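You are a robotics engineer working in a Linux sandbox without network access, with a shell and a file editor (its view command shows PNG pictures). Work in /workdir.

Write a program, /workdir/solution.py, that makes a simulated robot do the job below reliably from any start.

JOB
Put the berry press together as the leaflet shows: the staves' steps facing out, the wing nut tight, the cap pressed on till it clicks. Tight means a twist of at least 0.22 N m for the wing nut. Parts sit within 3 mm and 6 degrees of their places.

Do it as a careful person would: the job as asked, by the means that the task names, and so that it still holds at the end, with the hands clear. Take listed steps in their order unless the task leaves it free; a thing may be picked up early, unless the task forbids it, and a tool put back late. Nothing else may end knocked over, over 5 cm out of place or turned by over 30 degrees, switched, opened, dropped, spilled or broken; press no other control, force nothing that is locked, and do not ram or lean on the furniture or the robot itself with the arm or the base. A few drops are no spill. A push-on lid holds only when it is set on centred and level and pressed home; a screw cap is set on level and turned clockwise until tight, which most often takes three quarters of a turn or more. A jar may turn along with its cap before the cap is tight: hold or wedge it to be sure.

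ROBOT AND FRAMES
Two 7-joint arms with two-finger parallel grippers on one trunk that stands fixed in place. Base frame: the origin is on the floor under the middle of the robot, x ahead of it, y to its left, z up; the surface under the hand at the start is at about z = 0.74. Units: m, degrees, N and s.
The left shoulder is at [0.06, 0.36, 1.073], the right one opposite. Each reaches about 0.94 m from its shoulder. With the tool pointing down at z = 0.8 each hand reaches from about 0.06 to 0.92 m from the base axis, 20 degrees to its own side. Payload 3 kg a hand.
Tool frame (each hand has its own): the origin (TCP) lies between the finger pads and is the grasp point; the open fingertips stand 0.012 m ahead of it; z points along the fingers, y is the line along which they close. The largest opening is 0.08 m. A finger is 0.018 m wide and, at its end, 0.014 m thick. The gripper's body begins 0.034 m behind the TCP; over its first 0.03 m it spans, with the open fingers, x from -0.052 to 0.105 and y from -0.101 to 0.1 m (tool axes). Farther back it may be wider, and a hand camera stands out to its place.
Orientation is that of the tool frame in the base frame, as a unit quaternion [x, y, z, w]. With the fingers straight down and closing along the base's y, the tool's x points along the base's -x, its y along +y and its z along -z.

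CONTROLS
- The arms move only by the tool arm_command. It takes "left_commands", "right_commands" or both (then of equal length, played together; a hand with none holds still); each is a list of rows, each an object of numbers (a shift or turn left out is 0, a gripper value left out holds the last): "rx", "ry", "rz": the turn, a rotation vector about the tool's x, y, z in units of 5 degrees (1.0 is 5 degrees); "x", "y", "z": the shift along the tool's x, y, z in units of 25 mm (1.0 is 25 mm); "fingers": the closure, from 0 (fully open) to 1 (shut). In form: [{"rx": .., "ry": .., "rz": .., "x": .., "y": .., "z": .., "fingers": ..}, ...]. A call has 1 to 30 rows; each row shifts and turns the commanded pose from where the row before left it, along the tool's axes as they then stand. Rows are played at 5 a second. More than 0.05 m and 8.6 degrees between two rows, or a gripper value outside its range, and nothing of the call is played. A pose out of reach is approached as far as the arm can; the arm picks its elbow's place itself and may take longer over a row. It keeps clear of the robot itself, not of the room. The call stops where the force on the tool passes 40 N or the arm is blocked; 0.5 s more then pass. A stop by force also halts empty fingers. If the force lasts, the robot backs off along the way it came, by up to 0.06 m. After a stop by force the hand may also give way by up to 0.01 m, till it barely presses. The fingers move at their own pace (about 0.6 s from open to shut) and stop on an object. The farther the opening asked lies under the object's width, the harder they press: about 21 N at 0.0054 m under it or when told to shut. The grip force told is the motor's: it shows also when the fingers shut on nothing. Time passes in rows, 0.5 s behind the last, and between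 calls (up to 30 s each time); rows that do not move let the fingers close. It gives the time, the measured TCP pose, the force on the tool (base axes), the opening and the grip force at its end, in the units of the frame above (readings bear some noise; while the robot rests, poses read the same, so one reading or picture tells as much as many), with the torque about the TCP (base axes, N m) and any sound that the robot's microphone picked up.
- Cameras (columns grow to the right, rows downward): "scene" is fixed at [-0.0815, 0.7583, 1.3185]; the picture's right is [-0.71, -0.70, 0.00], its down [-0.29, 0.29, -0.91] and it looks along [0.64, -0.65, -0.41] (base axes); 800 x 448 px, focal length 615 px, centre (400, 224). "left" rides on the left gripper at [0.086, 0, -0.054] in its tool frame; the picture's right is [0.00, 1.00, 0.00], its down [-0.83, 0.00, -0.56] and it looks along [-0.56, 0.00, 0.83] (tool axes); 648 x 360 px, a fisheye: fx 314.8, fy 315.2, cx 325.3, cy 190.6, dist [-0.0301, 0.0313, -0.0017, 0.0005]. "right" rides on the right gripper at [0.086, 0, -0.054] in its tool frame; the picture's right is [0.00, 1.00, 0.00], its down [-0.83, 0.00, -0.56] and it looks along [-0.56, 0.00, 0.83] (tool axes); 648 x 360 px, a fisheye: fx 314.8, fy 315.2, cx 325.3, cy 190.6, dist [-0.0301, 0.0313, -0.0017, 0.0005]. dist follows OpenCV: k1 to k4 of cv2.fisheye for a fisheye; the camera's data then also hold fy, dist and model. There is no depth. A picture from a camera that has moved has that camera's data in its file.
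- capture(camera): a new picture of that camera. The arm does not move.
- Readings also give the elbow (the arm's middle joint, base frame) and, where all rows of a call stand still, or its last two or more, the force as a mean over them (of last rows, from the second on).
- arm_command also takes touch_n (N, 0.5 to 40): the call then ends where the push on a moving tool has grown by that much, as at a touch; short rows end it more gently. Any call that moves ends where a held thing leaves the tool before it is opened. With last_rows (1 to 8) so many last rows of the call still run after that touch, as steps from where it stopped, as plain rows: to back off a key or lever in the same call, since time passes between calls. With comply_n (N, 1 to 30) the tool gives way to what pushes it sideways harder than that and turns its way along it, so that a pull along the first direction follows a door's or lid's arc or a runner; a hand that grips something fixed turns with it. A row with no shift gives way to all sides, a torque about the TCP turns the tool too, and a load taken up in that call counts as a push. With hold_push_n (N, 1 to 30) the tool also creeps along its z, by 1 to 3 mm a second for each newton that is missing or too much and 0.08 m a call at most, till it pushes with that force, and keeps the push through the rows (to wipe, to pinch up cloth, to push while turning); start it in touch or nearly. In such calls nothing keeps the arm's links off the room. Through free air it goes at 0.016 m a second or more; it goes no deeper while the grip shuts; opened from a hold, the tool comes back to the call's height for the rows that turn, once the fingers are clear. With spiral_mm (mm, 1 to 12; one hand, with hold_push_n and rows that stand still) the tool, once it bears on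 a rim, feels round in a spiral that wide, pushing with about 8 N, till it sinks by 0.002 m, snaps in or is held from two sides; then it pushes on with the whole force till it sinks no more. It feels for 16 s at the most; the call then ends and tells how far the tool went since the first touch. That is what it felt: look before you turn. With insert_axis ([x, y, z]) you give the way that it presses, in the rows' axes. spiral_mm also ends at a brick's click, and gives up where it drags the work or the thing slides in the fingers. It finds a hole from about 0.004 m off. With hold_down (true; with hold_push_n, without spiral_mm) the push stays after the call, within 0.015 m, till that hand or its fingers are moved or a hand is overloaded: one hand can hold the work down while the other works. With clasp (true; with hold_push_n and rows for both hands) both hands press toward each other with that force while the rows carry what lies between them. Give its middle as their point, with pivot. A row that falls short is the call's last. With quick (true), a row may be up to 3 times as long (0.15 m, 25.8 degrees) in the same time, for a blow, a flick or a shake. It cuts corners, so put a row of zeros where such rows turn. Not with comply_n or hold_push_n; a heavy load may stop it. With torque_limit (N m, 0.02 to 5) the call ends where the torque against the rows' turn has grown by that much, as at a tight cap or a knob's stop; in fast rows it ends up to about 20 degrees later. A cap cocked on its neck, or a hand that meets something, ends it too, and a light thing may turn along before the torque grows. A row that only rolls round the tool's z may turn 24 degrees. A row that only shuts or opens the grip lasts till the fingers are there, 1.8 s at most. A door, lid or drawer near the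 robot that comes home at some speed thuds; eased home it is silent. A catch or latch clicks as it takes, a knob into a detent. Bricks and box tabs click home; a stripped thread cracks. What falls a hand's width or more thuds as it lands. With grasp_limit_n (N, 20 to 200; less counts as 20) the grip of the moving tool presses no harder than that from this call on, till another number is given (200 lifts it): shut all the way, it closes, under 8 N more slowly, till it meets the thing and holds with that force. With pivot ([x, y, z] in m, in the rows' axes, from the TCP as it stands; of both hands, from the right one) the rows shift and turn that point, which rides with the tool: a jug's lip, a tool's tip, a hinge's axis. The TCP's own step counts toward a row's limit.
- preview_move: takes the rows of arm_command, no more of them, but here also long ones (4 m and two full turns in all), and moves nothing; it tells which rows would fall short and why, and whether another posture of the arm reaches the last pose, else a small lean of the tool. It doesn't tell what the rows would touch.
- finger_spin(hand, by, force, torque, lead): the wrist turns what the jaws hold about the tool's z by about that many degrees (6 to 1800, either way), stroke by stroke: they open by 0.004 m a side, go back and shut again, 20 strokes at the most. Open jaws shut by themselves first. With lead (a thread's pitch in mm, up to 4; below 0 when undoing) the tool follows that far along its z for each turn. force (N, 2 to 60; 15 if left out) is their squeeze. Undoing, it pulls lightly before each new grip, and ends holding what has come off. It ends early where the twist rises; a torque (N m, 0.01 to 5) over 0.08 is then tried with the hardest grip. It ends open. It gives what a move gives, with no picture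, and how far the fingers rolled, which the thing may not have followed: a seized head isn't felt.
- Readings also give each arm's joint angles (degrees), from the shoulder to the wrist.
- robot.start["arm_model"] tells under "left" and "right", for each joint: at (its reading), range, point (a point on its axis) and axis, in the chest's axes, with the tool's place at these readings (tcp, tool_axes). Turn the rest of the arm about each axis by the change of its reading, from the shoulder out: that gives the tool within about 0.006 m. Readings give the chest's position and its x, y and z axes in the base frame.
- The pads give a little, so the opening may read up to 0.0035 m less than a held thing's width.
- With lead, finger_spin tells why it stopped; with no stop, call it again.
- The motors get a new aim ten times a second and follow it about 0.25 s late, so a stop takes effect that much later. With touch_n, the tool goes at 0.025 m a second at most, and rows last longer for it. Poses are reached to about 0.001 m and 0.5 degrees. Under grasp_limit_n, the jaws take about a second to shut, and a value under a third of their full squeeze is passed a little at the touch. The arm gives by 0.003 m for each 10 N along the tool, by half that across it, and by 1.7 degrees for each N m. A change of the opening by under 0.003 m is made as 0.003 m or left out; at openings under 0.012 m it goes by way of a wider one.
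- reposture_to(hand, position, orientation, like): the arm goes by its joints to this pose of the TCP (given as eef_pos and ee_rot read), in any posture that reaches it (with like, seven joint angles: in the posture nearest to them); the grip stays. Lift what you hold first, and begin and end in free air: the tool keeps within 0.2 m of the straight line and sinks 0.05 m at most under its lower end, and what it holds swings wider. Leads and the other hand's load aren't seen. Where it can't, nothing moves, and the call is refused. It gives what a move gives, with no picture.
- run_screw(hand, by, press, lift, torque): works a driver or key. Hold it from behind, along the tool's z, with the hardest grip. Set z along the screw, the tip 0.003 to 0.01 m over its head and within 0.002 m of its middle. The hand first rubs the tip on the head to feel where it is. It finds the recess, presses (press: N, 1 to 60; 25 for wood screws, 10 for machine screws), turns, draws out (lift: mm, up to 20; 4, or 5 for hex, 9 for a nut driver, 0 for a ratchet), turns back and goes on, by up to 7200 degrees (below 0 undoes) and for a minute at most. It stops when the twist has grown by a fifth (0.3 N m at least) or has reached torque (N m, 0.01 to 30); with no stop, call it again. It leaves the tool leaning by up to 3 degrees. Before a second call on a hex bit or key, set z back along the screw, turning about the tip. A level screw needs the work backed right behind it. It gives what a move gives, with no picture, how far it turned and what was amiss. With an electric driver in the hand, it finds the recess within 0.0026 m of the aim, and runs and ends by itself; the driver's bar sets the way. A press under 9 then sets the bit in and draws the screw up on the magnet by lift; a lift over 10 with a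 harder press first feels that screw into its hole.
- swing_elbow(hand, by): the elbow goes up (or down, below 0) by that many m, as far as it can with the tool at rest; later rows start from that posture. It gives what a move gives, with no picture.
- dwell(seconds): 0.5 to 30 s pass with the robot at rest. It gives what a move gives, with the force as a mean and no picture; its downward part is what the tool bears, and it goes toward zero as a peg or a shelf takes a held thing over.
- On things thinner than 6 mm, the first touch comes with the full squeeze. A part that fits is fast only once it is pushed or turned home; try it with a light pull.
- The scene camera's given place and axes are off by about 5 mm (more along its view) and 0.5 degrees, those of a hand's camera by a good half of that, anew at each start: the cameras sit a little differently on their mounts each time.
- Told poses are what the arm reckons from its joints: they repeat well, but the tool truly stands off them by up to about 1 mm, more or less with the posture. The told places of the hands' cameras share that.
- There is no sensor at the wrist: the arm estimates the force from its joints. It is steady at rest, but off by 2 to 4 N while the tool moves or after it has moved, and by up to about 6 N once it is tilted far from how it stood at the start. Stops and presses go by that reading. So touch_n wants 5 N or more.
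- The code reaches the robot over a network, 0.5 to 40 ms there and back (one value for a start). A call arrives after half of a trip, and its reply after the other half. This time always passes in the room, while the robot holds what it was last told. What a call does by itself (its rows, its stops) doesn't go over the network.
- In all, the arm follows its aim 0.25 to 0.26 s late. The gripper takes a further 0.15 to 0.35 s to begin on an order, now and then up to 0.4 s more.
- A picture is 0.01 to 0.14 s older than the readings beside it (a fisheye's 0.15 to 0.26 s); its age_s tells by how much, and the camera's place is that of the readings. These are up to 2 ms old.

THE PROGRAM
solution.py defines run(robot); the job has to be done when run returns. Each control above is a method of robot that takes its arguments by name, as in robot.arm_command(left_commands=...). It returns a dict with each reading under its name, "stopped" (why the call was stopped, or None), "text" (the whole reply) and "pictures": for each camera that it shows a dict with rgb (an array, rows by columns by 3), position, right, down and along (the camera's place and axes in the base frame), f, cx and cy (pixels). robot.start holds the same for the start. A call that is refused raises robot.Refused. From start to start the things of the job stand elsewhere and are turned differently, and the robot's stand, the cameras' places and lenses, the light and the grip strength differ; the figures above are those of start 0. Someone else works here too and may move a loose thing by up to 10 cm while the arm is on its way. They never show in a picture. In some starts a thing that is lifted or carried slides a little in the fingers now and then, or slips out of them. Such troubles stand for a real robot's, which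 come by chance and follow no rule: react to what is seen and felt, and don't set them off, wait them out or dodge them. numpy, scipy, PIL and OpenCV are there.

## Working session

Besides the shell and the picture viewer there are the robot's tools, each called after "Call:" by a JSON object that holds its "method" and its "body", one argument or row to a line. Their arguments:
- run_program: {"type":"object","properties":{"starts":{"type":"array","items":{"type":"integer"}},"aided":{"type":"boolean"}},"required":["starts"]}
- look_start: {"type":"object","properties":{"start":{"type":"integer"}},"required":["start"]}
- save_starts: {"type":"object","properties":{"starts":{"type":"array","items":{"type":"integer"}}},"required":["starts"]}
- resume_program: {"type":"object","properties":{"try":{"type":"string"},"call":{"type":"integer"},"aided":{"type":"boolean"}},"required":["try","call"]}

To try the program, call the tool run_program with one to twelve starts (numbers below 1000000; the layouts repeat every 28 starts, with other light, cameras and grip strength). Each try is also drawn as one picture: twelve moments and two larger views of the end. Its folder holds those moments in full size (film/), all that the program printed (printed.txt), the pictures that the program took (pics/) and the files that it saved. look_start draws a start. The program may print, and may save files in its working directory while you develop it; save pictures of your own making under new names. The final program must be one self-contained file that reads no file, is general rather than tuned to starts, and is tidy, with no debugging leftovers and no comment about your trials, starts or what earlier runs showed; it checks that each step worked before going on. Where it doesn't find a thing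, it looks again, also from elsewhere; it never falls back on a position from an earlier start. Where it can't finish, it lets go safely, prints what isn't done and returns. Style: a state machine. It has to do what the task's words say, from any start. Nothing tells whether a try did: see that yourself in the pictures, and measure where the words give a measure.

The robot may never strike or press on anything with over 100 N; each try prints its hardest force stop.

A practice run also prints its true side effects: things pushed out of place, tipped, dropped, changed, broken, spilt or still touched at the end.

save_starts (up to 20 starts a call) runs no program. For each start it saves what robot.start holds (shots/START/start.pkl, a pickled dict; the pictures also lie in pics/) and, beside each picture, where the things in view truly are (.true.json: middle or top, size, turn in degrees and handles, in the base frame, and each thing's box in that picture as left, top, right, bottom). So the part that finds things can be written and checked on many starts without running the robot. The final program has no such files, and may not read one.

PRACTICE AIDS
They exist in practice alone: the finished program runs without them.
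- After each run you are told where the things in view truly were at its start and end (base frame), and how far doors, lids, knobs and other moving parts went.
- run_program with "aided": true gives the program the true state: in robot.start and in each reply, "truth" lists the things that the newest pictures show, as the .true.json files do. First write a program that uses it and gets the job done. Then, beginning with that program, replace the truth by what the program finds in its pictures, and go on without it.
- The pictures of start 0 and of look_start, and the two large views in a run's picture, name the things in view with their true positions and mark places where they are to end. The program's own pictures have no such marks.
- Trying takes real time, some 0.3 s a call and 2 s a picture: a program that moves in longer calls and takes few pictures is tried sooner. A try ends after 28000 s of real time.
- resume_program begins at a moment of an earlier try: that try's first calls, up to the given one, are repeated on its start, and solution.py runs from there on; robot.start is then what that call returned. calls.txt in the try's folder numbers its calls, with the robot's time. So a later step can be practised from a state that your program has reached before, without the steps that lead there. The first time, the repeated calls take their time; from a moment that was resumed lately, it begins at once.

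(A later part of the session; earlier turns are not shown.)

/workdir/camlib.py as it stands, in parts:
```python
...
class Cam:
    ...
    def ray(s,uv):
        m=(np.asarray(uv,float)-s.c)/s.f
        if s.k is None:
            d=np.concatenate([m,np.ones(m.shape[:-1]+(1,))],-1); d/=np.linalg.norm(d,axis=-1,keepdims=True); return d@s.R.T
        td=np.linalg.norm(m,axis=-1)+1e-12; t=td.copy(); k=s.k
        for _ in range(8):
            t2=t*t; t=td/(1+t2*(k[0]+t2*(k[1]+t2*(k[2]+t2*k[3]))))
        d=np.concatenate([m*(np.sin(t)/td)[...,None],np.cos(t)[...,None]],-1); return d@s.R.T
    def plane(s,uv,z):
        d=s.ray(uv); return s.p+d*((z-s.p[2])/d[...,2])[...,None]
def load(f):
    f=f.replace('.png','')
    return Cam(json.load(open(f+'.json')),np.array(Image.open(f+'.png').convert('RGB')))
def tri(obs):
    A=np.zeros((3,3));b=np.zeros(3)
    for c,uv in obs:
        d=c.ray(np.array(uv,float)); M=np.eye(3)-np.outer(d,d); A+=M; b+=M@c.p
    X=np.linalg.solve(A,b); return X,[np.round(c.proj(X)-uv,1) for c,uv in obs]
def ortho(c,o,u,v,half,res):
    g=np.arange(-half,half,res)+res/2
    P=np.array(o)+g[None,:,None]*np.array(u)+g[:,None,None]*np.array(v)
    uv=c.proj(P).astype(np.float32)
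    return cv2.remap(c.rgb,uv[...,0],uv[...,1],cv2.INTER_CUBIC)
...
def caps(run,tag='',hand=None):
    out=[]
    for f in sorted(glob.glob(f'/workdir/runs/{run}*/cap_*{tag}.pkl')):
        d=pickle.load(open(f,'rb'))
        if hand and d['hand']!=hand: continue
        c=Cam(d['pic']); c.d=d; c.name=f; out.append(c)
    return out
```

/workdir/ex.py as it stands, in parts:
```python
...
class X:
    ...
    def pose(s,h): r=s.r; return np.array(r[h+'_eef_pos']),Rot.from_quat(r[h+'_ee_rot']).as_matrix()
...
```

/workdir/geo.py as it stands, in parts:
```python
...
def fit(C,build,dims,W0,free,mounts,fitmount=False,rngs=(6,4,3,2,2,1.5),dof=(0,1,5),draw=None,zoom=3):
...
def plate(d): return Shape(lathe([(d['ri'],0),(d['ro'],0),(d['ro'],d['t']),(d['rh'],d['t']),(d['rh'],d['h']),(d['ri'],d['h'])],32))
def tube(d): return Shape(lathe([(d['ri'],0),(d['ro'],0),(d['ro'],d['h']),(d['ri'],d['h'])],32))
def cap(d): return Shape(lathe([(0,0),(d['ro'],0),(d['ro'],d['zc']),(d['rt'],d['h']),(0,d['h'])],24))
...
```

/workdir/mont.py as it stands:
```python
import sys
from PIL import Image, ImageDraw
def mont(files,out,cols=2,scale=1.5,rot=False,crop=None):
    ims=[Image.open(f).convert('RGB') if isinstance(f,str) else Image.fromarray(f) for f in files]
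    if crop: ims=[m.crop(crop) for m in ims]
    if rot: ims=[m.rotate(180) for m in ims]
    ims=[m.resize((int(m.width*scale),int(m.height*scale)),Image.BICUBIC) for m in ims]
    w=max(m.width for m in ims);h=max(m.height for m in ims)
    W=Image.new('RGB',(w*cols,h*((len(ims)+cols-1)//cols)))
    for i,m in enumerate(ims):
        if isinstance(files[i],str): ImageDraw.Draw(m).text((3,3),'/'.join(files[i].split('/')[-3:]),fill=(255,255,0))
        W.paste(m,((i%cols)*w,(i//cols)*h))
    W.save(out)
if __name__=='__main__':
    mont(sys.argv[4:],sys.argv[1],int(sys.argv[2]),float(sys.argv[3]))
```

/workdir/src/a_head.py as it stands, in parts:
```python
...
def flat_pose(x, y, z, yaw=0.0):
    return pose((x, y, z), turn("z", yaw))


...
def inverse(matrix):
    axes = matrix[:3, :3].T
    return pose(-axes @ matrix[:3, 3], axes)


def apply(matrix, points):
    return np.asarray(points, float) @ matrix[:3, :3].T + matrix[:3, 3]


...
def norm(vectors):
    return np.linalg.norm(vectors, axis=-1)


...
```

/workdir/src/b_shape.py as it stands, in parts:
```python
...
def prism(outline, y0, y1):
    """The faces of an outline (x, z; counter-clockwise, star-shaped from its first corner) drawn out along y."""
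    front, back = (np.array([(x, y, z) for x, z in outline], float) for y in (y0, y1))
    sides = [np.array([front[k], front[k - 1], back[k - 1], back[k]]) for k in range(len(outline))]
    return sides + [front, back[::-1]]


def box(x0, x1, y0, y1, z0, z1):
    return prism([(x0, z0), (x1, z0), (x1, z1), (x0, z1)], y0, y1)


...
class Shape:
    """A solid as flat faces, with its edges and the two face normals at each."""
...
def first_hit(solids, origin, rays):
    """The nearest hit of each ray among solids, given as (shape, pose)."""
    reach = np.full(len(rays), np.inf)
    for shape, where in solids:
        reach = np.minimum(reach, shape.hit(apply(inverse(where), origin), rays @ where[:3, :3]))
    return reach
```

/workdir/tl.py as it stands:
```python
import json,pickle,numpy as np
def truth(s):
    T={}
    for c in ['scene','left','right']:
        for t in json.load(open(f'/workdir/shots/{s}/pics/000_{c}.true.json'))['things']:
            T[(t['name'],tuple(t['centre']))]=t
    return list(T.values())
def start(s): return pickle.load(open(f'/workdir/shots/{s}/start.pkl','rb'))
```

View /workdir/pics/a.png

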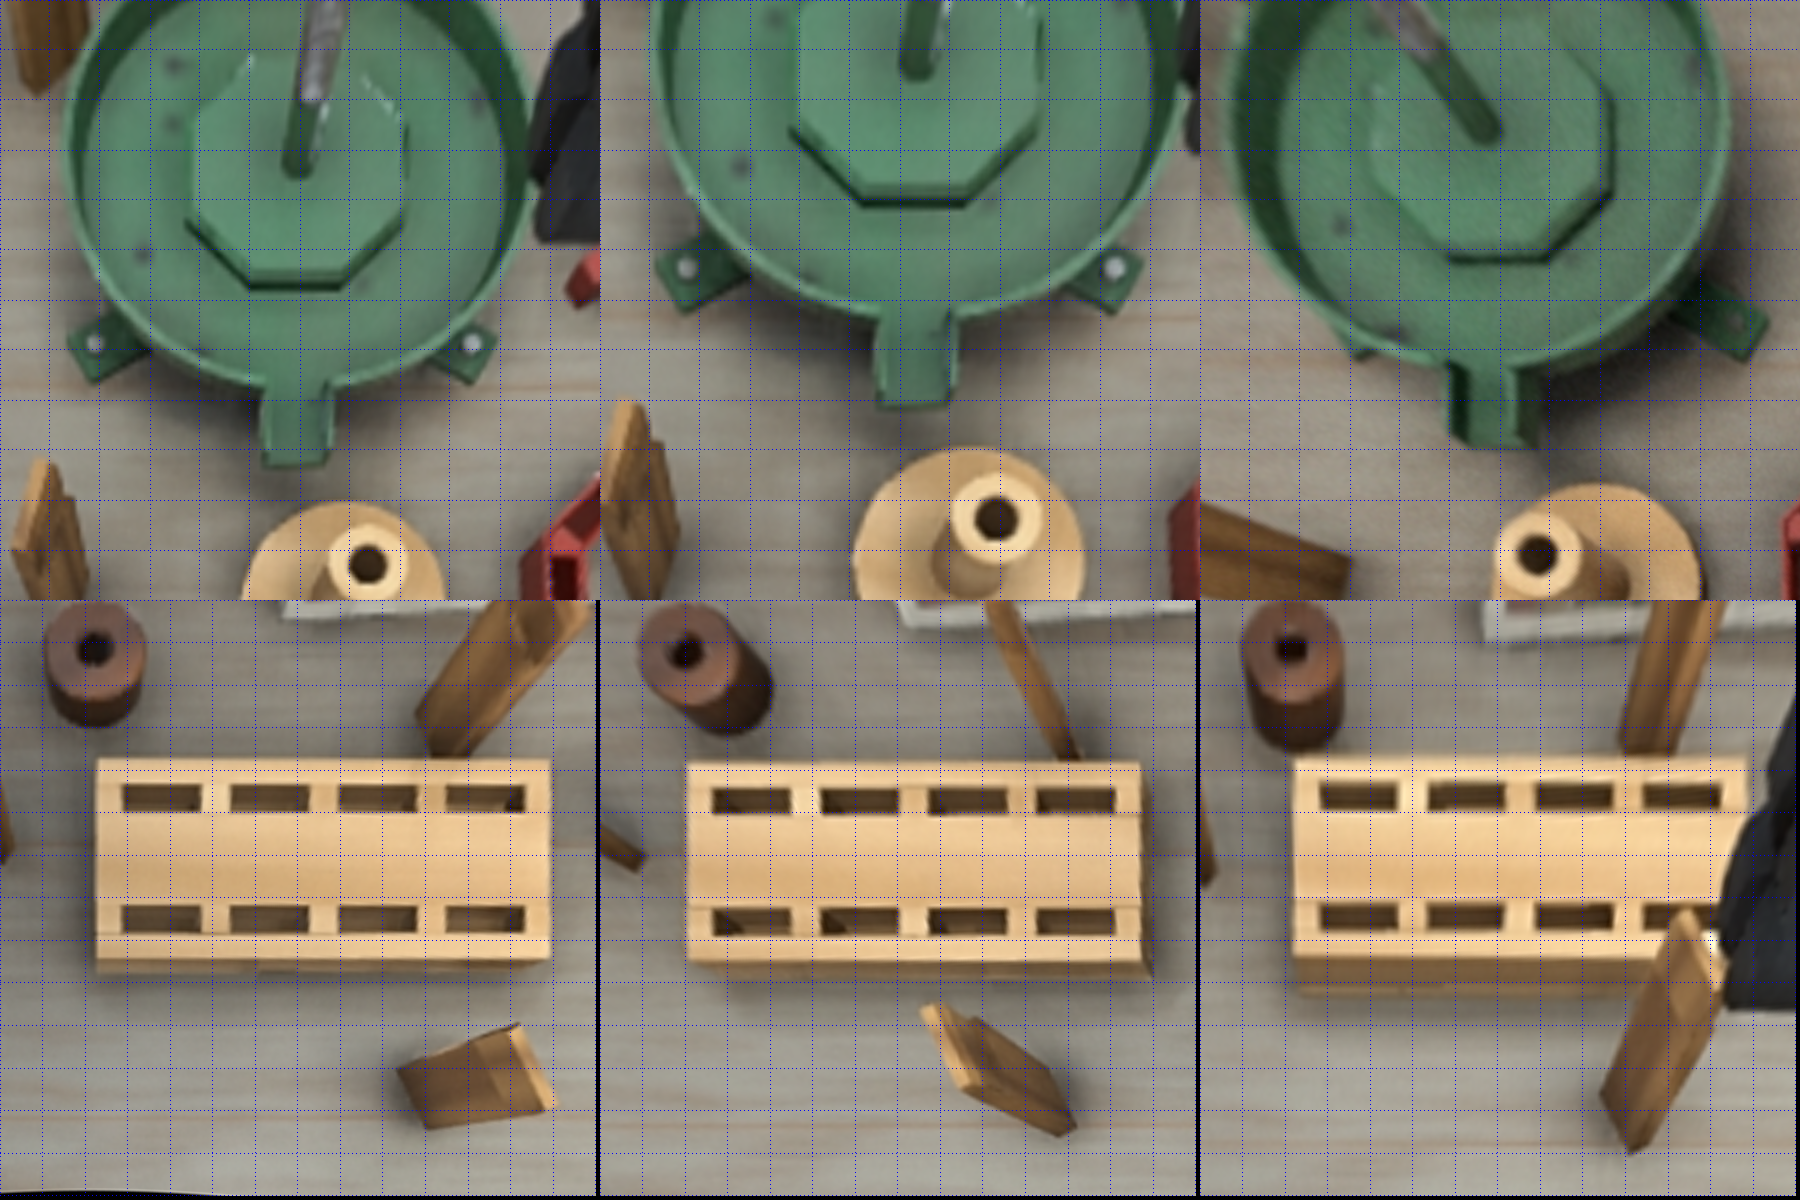

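```bash
cd /workdir; cat > m2.py <<'E'
from geo import *
from camlib import tri,ortho
C,W=pickle.load(open('cal30.pkl','rb')); M={h:np.zeros(6) for h in('left','right')}
rack=lambda d:Shape(box(-d['a'],d['a'],-d['b'],d['b'],0,d['h']))
fit([C[i] for i in(0,1,2,3,4,6,8)],rack,dict(a=46,b=105,h=26),flat_pose(0.768,0.368,0.74),['a','b','h'],M)
# corners of leaflet
print(tri([(C[1],((638-583)/.9,197/.9)),(C[2],((1248-1166)/.9,123/.9)),(C[3],(176/.9,(545-324)/.9))]))
print(tri([(C[1],((817-583)/.9,193/.9)),(C[2],((1507-1166)/.9,97/.9)),(C[3],(412/.9,(533-324)/.9))]))
mont([C[i].rgb for i in(2,11,6,14)],'pics/a.png',2,1.5)
E
python3 m2.py
```

```text
med res 0.23 pos [772.016 370.413 740.   ] yaw -0.3 tilt 0.0 {'a': 48.13, 'b': 104.91, 'h': 23.88}
(array([ 0.933, -0.032,  0.751]), [array([-1.1, -0.3]), array([1.4, 1. ]), array([ 0. , -0.7])])
(array([0.91 , 0.385, 0.75 ]), [array([-0.6, -0.3]), array([1.7, 0.1]), array([-0.8,  0.2])])
```

View /workdir/pics/a.png

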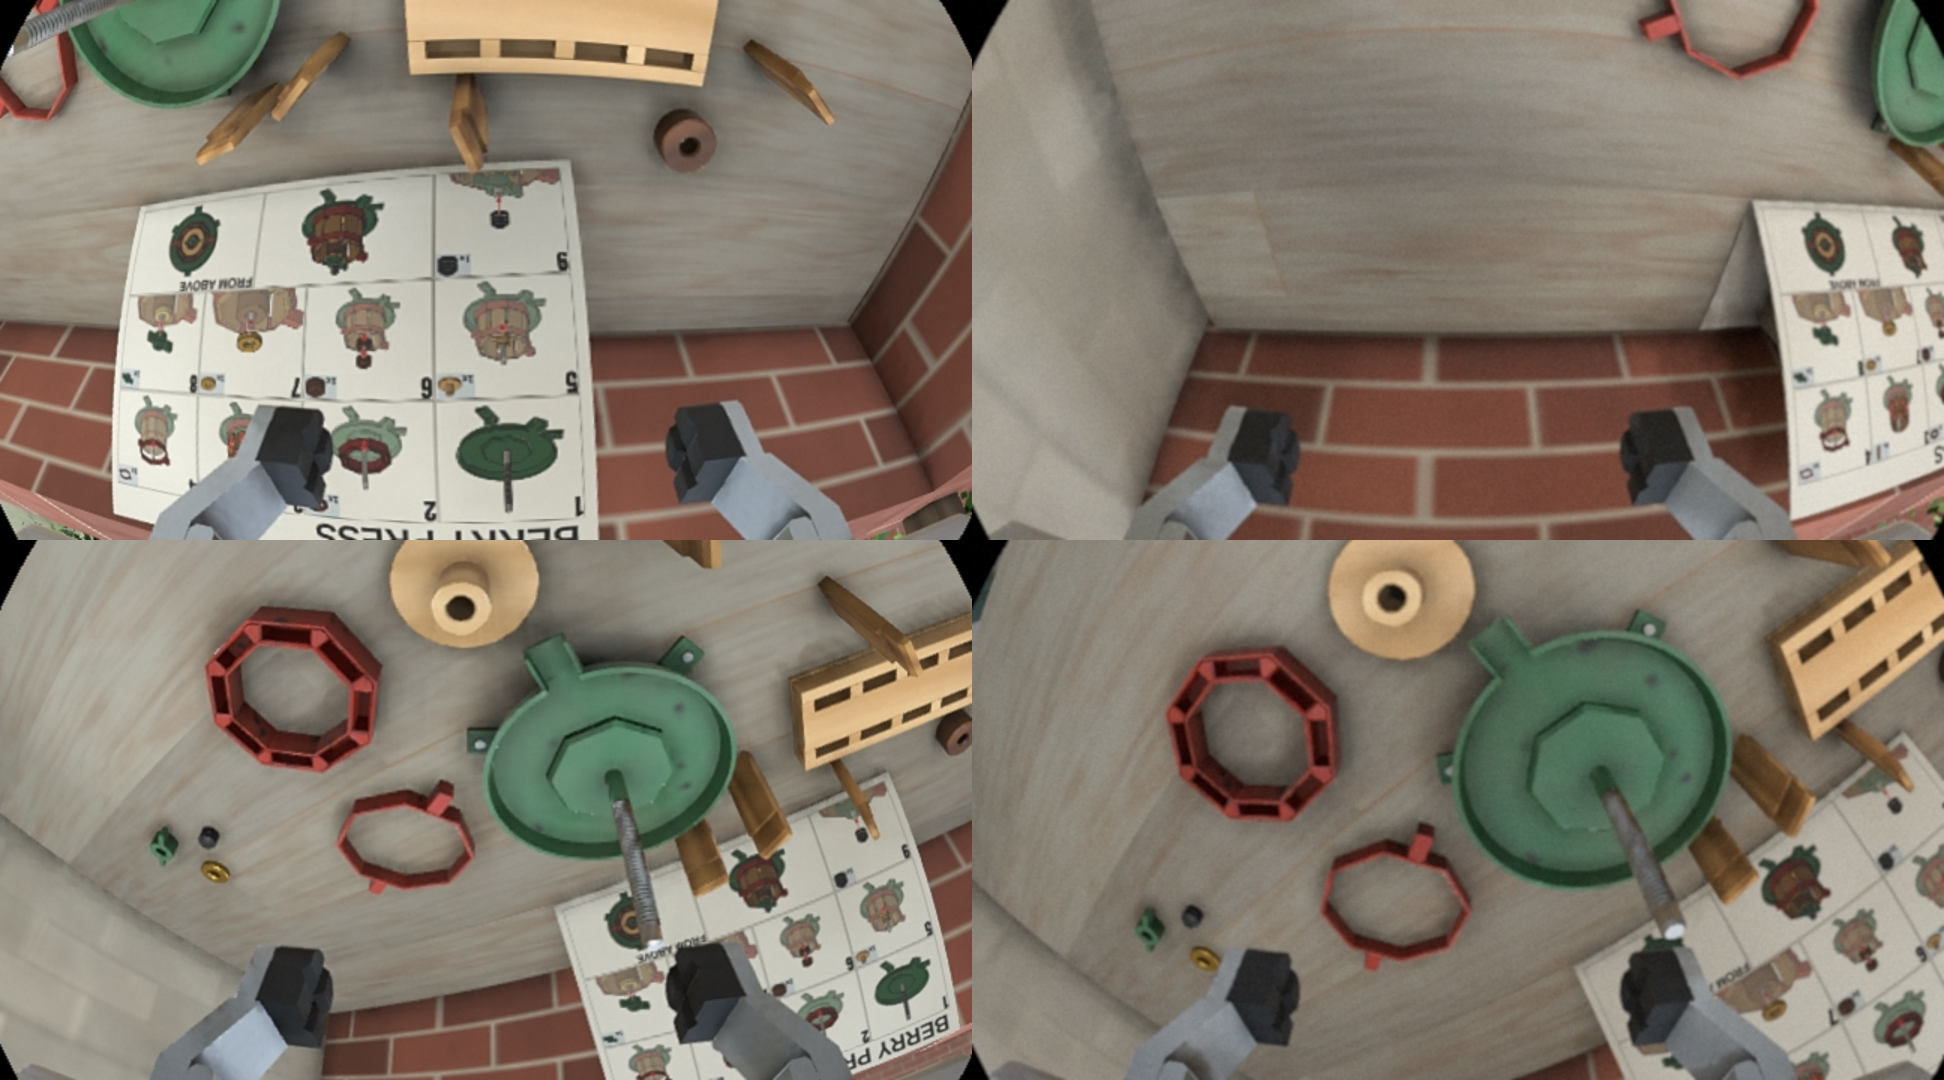

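View /workdir/shots/2/pics/000_scene.png

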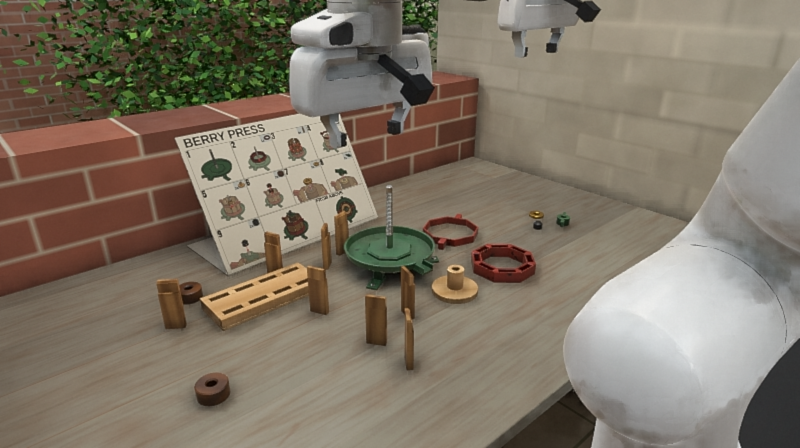

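```bash
cd /workdir; cat > m2.py <<'E'
from geo import *
from camlib import tri,ortho,load
C,W=pickle.load(open('cal30.pkl','rb')); M={h:np.zeros(6) for h in('left','right')}
print('top right',tri([(C[2],(113/1.5,514/1.5)),(C[11],((1790-972)/1.5,517/1.5))]))
print('top left', tri([(C[6],(958/1.5,(1030-540)/1.5)),(C[2],(598/1.5,575/1.5))]))
leaf=lambda d:Shape(prism([(0,d['z']),(2,d['z']),(d['x']+2,d['h']),(d['x'],d['h'])],-d['w'],d['w']))
fit([C[i] for i in(1,2,3,5,6,7,11,12,13,14,15)],leaf,dict(z=5,x=150,h=262,w=210),flat_pose(0.918,0.176,0.74,3.2),['z','x','h','w'],M,rngs=(12,8,6,4,3,2,2),draw=(1,4,6,10),zoom=1)
print('corner L',C[2].plane(np.array([850/1.5,323/1.5]),.74),'corner R',C[11].plane(np.array([(1210-972)/1.5,325/1.5]),.74),C[11].plane(np.array([(1080-972)/1.5,20/1.5]),.74))
S=load('shots/2/pics/000_scene')
for uv in[(0,297),(477,157),(690,220)]: print(S.plane(np.array(uv,float),.74))
for uv in[(0,168),(478,80)]:
    d=S.ray(np.array(uv,float)); print('wall top',S.p+d*(1.13-S.p[0])/d[0])
for uv in [(570,388),(480,447)]: print('edge',S.plane(np.array(uv,float),.74))
E
python3 m2.py
```

```text
top right (array([ 1.085, -0.026,  1.006]), [array([ 0.2, -1.3]), array([0.2, 1.4])])
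top left (array([1.09 , 0.402, 1.01 ]), [array([-0.8,  3.3]), array([ 2.4, -4.4])])
med res 0.264 pos [923.153 174.542 740.   ] yaw 3.43 tilt 0.0 {'z': 4.67, 'x': 149.16, 'h': 266.36, 'w': 210.26}
corner L [1.134 0.833 0.74 ] corner R [ 1.122 -0.627  0.74 ] [ 0.744 -0.635  0.74 ]
[1.119 0.752 0.74 ]
[ 1.1   -0.607  0.74 ]
[ 0.395 -0.614  0.74 ]
wall top [1.13  0.687 0.983]
wall top [ 1.13  -0.624  0.993]
edge [0.254 0.15  0.74 ]
edge [0.27  0.336 0.74 ]
```

View /workdir/pics/a.png

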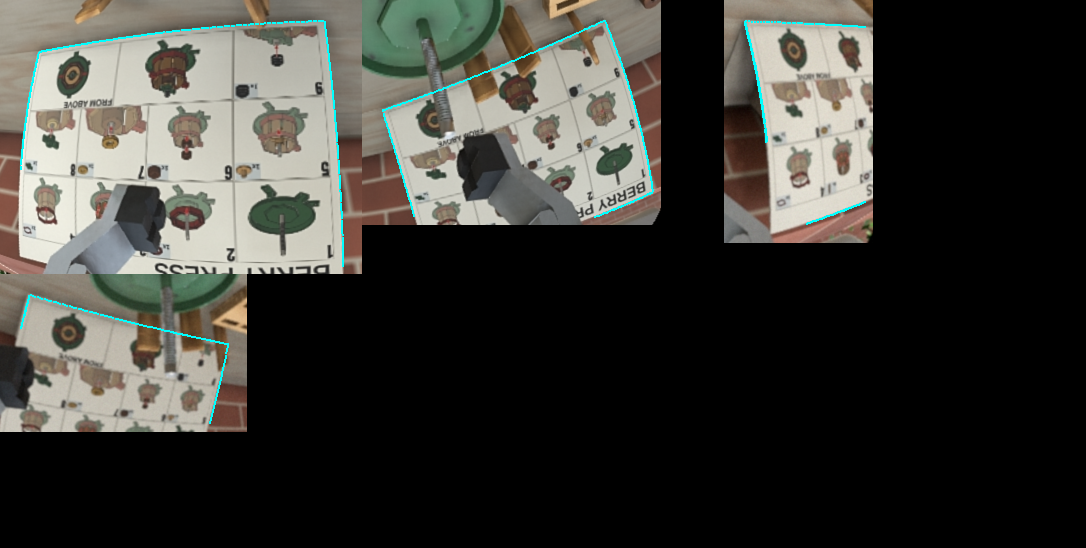

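```bash
cd /workdir; cat > dev.py <<'E'
import glob,pickle,time,sys
for _f in sorted(glob.glob('/workdir/src/*.py')): exec(compile(open(_f).read(),_f,'exec'))
np.set_printoptions(suppress=True,precision=2,linewidth=200)
from mont import mont
E
cat > col1.py <<'E'
from geo import *
import geo
SH={'socket ring':('red',tube(dict(ri=49,ro=65,h=24))),'oak stave':('oak',Shape(box(-4,4,-16,16,0,93))),'pressing plate':('beech',plate(dict(ri=7.6,ro=45,t=12,rh=16,h=52))),'spacer block':('dark',tube(dict(ri=7.5,ro=24,h=24))),'thrust washer':('yellow',tube(dict(ri=8.5,ro=19,h=8))),'wing nut':('green',tube(dict(ri=7.4,ro=15.8,h=20))),'spindle cap':('black',cap(dict(ro=11,zc=14,rt=7,h=18)))}
data={}
g=np.stack(np.meshgrid(np.arange(648.),np.arange(360.)),-1)
for s in '30 32 34 36 38 40 42 44 49 50 52 55'.split():
    C=caps('022_start'+s)
    for c in C:
        rays=c.ray(g); P=c.plane(g,.74); fm=(g[...,1]>255)&((abs(g[...,0]-150)<85)|(abs(g[...,0]-505)<75))
        tab=(rays[...,2]<-.3)&(P[...,0]>.33)&(P[...,0]<.85)&(abs(P[...,1])<.6)&~fm&(norm((g-c.c))<335)
        L=np.log(cv2.GaussianBlur(c.rgb.astype(np.float32),(0,0),0.7)+10); L0=np.median(L[tab],0); L=L-L0
        F=np.stack([L[...,0]-L[...,1],L[...,1]-L[...,2],L[...,1]],-1)
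        best=np.full(360*648,np.inf); lab=np.full(360*648,-1); names=[]
        for t in c.d['truth']:
            if t['name'] not in SH or t['tilt']>5: continue
            k,sh=SH[t['name']]; W=flat_pose(*t['centre'][:2],.74,t['yaw'])
            r=first_hit([(sh,W)],c.p,rays.reshape(-1,3)); m=r<best; best[m]=r[m]; lab[m]=len(names); names.append(k)
        lab=lab.reshape(360,648)
        for i,k in enumerate(names):
            m=(cv2.erode((lab==i).astype(np.uint8),np.ones((7,7)))>0)&~fm&(norm((g-c.c))<335)
            f=F[m]
            if len(f): data.setdefault(k,[]).append(f[np.random.choice(len(f),min(len(f),100))])
        m=tab&(cv2.dilate((lab>=0).astype(np.uint8),np.ones((9,9)))==0); f=F[m]; data.setdefault('table',[]).append(f[np.random.choice(len(f),300)])
    print(s,np.exp(L0)-10,end='; ')
data={k:np.concatenate(v) for k,v in data.items()}; pickle.dump(data,open('col.pkl','wb'))
col=dict(table=(150,150,150),red=(255,0,0),oak=(255,140,0),beech=(255,255,200),dark=(200,0,255),yellow=(255,255,0),green=(0,255,0),black=(0,120,255))
ims=[]
for a,b in((0,1),(0,2),(1,2)):
    im=np.zeros((600,600,3),np.uint8); R=[(-.7,1.3),(-.5,1.5),(-2,1)]
    px=lambda v,i:np.clip((v-R[i][0])/(R[i][1]-R[i][0])*600,0,599).astype(int)
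    for v in np.arange(-2,2,.2):
        im[:,px(v,a)]=90 if abs(v)<.01 else 35; im[599-px(v,b)]=90 if abs(v)<.01 else 35
    for k in col:
        f=data[k][np.random.choice(len(data[k]),5000)]; im[599-px(f[:,b],b),px(f[:,a],a)]=col[k]
    ims.append(im)
mont(ims,'pics/a.png',3,1)
for k,f in data.items(): print(k,len(f),np.percentile(f,[5,50,95],axis=0).T.round(2).tolist())
E
time python3 col1.py
```

```text
30 [119.526 114.585 100.528]; 32 [157.054 149.652 136.257]; 34 [137.41  130.443 106.022]; 36 [118.161 111.476  96.194]; 38 [139.296 137.079 119.996]; 40 [126.337 127.415 115.383]; 42 [110.785 104.789  92.6  ]; 44 [112.338  97.894  77.98 ]; 49 [159.118 153.923 137.405]; 50 [125.003 118.792 104.564]; 52 [141.477 134.437 121.308]; 55 [135.222 126.827 109.577]; red 13708 [[0.29, 0.65, 1.08], [-0.06, 0.03, 0.13], [-2.09, -1.07, -0.43]]
oak 101011 [[0.15, 0.24, 0.29], [0.18, 0.31, 0.38], [-0.82, -0.5, -0.07]]
beech 15115 [[0.03, 0.14, 0.23], [0.12, 0.2, 0.31], [-0.46, 0.17, 0.4]]
dark 25420 [[0.14, 0.23, 0.33], [-0.01, 0.09, 0.24], [-1.33, -0.56, -0.25]]
table 64800 [[-0.35, -0.0, 0.12], [-0.04, -0.01, 0.18], [-0.46, 0.01, 0.23]]
yellow 6045 [[0.02, 0.15, 0.21], [0.22, 0.56, 0.67], [-0.52, -0.02, 0.42]]
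black 5505 [[-0.08, -0.05, 0.01], [-0.15, -0.11, -0.03], [-1.3, -0.75, -0.38]]
green 8425 [[-0.51, -0.36, -0.21], [0.07, 0.16, 0.27], [-1.23, -0.43, -0.02]]
real	1m16.059s
user	2m17.946s
sys	0m1.619s
```

View /workdir/pics/a.png

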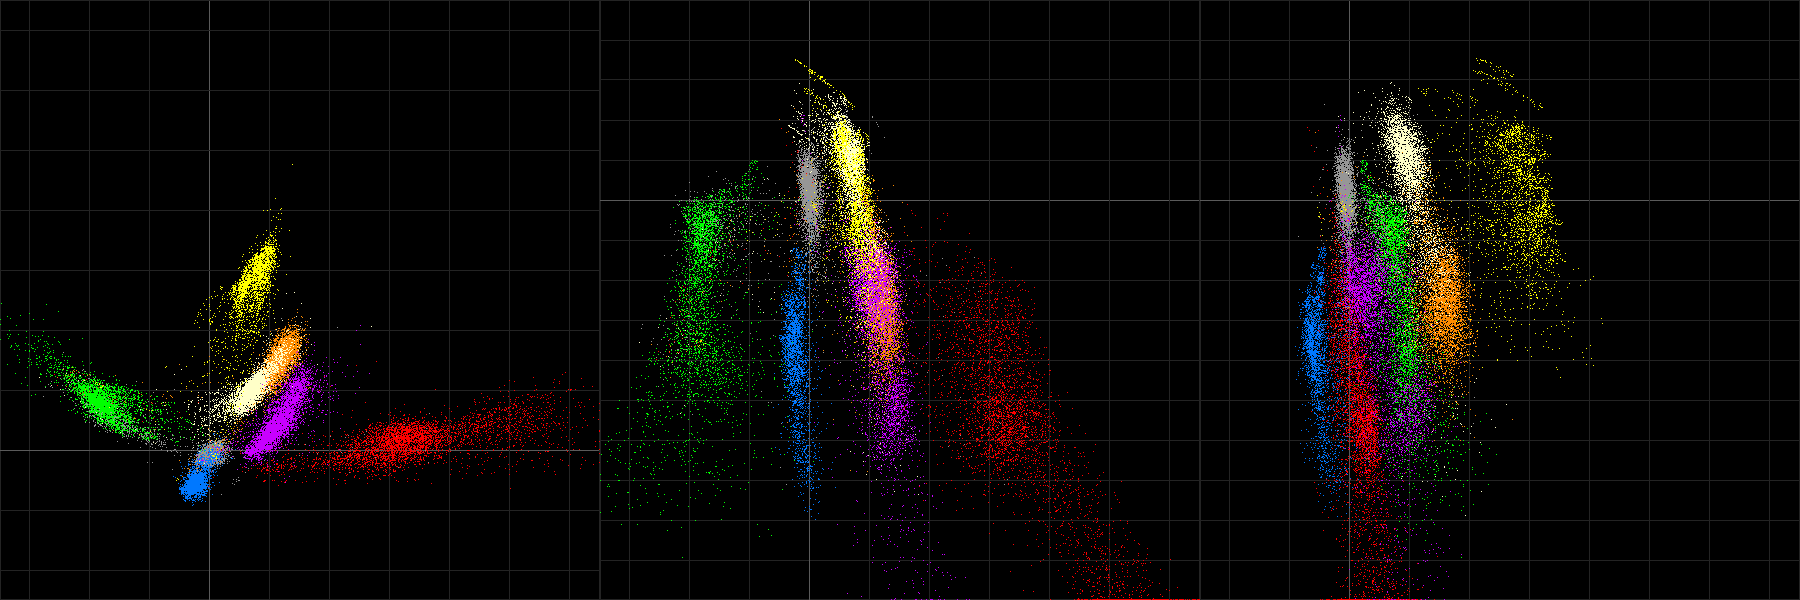

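```bash
cd /workdir; cat > m3.py <<'E'
from geo import *
from camlib import tri,ortho,load
C,W=pickle.load(open('cal30.pkl','rb'))
ims=[]
for c in (C[0],C[9]):
  r=c.d['r']; h=c.d['hand']; T=pose(r[h+'_eef_pos'],Rotation.from_quat(r[h+'_ee_rot']).as_matrix())
  for x in (0.009,):
    im=ortho(c,apply(T,(x,0.06,-0.015)),T[:3,1],-T[:3,2],0.05,0.000125)
    for k in range(0,800,80): im[k,::3]=(0,0,255); im[::3,k]=(0,0,255)
    ims.append(im)
mont(ims,'pics/a.png',2,1)
E
python3 m3.py
```

```text
(no output)
```

View /workdir/pics/a.png

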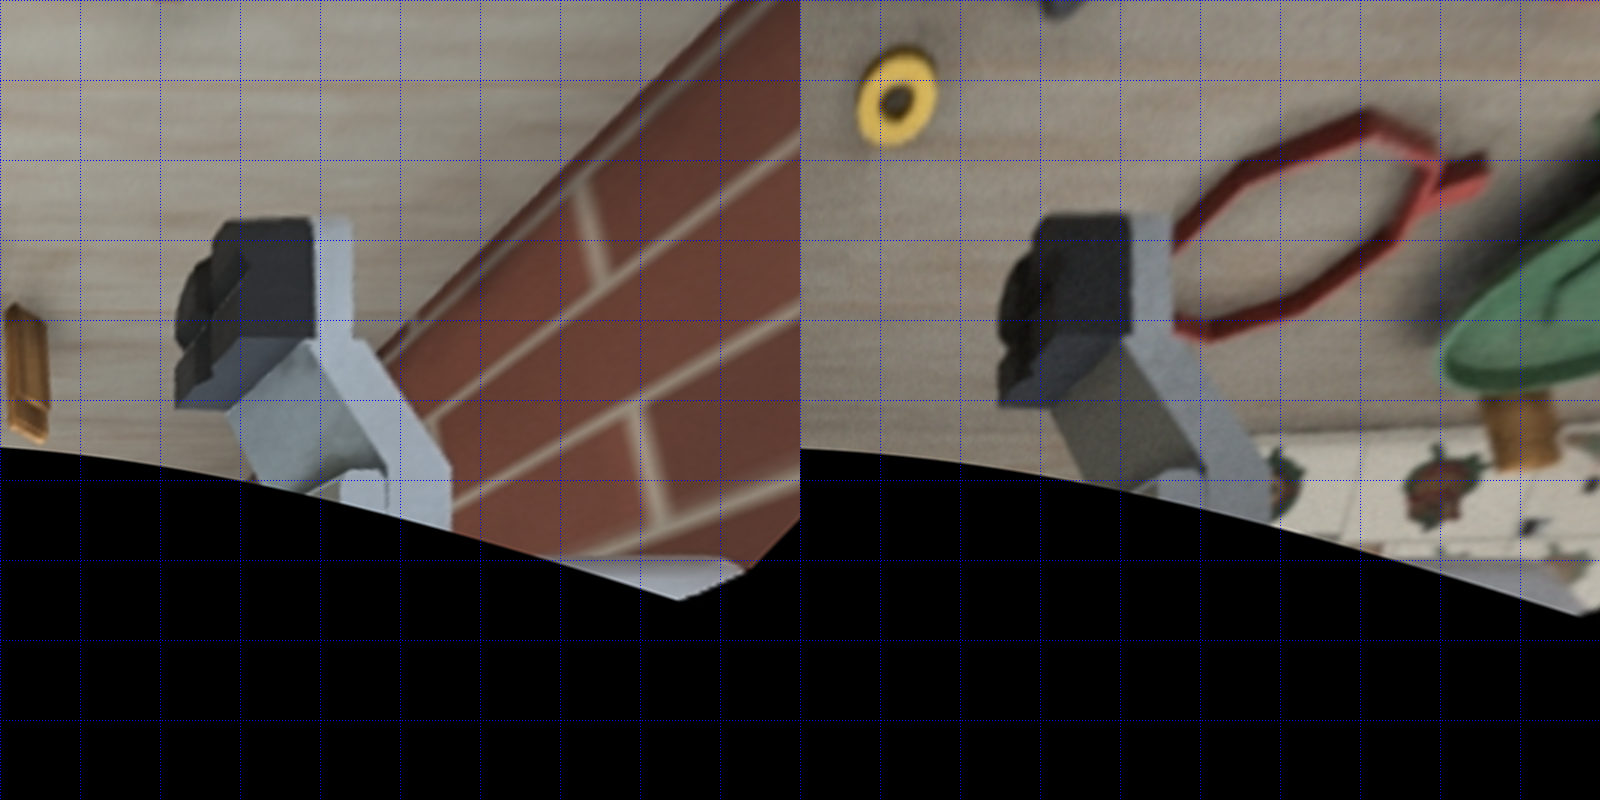

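```bash
cd /workdir; cat > m4.py <<'E'
import tl,numpy as np
for s in range(0,28,4):
    st=tl.start(s)
    print(s,[(p['f'],p['fy'],p['cx'],p['cy'],list(map(float,p['dist'][:2]))) for k,p in st['pictures'].items() if k!='scene'],st['left_eef_pos'],st['right_eef_pos'])
from geo import *
from camlib import ortho
C,W=pickle.load(open('cal30.pkl','rb'))
ims=[]
for c in (C[0],C[9]):
    r=c.d['r']; h=c.d['hand']; T=pose(r[h+'_eef_pos'],Rotation.from_quat(r[h+'_ee_rot']).as_matrix()); print(h,apply(inverse(T),c.p)*1000,r[h+'_opening'])
    im=ortho(c,apply(T,(0.009,0.0,-0.0)),T[:3,1],-T[:3,2],0.08,0.000125)
    for k in range(0,1280,80): im[k,::3]=(0,0,255); im[::3,k]=(0,0,255)
    ims.append(im[520:900])
mont(ims,'pics/a.png',1,1)
E
python3 m4.py
```

```text
0 [(314.8, 315.2, 325.3, 190.6, [-0.0301, 0.0313]), (314.8, 315.2, 325.3, 190.6, [-0.0301, 0.0313])] [0.4373, 0.2793, 1.1874] [0.5595, -0.147, 1.148]
4 [(314.8, 315.2, 325.3, 190.6, [-0.0301, 0.0313]), (314.8, 315.2, 325.3, 190.6, [-0.0301, 0.0313])] [0.4945, 0.1443, 1.1457] [0.501, -0.2726, 1.1022]
8 [(314.8, 315.2, 325.3, 190.6, [-0.0301, 0.0313]), (314.8, 315.2, 325.3, 190.6, [-0.0301, 0.0313])] [0.5497, 0.0955, 1.1145] [0.4715, -0.2812, 1.1606]
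12 [(314.8, 315.2, 325.3, 190.6, [-0.0301, 0.0313]), (314.8, 315.2, 325.3, 190.6, [-0.0301, 0.0313])] [0.616, 0.2039, 1.1876] [0.5962, -0.2234, 1.1886]
16 [(314.8, 315.2, 325.3, 190.6, [-0.0301, 0.0313]), (314.8, 315.2, 325.3, 190.6, [-0.0301, 0.0313])] [0.5297, 0.1454, 1.1123] [0.5097, -0.3273, 1.1146]
20 [(314.8, 315.2, 325.3, 190.6, [-0.0301, 0.0313]), (314.8, 315.2, 325.3, 190.6, [-0.0301, 0.0313])] [0.6278, 0.2853, 1.1012] [0.5674, -0.3598, 1.102]
24 [(314.8, 315.2, 325.3, 190.6, [-0.0301, 0.0313]), (314.8, 315.2, 325.3, 190.6, [-0.0301, 0.0313])] [0.5466, 0.1993, 1.1673] [0.5894, -0.3327, 1.1274]
left [ 82.527  -2.551 -54.702] 0.08
right [ 88.748   1.763 -57.653] 0.08
```

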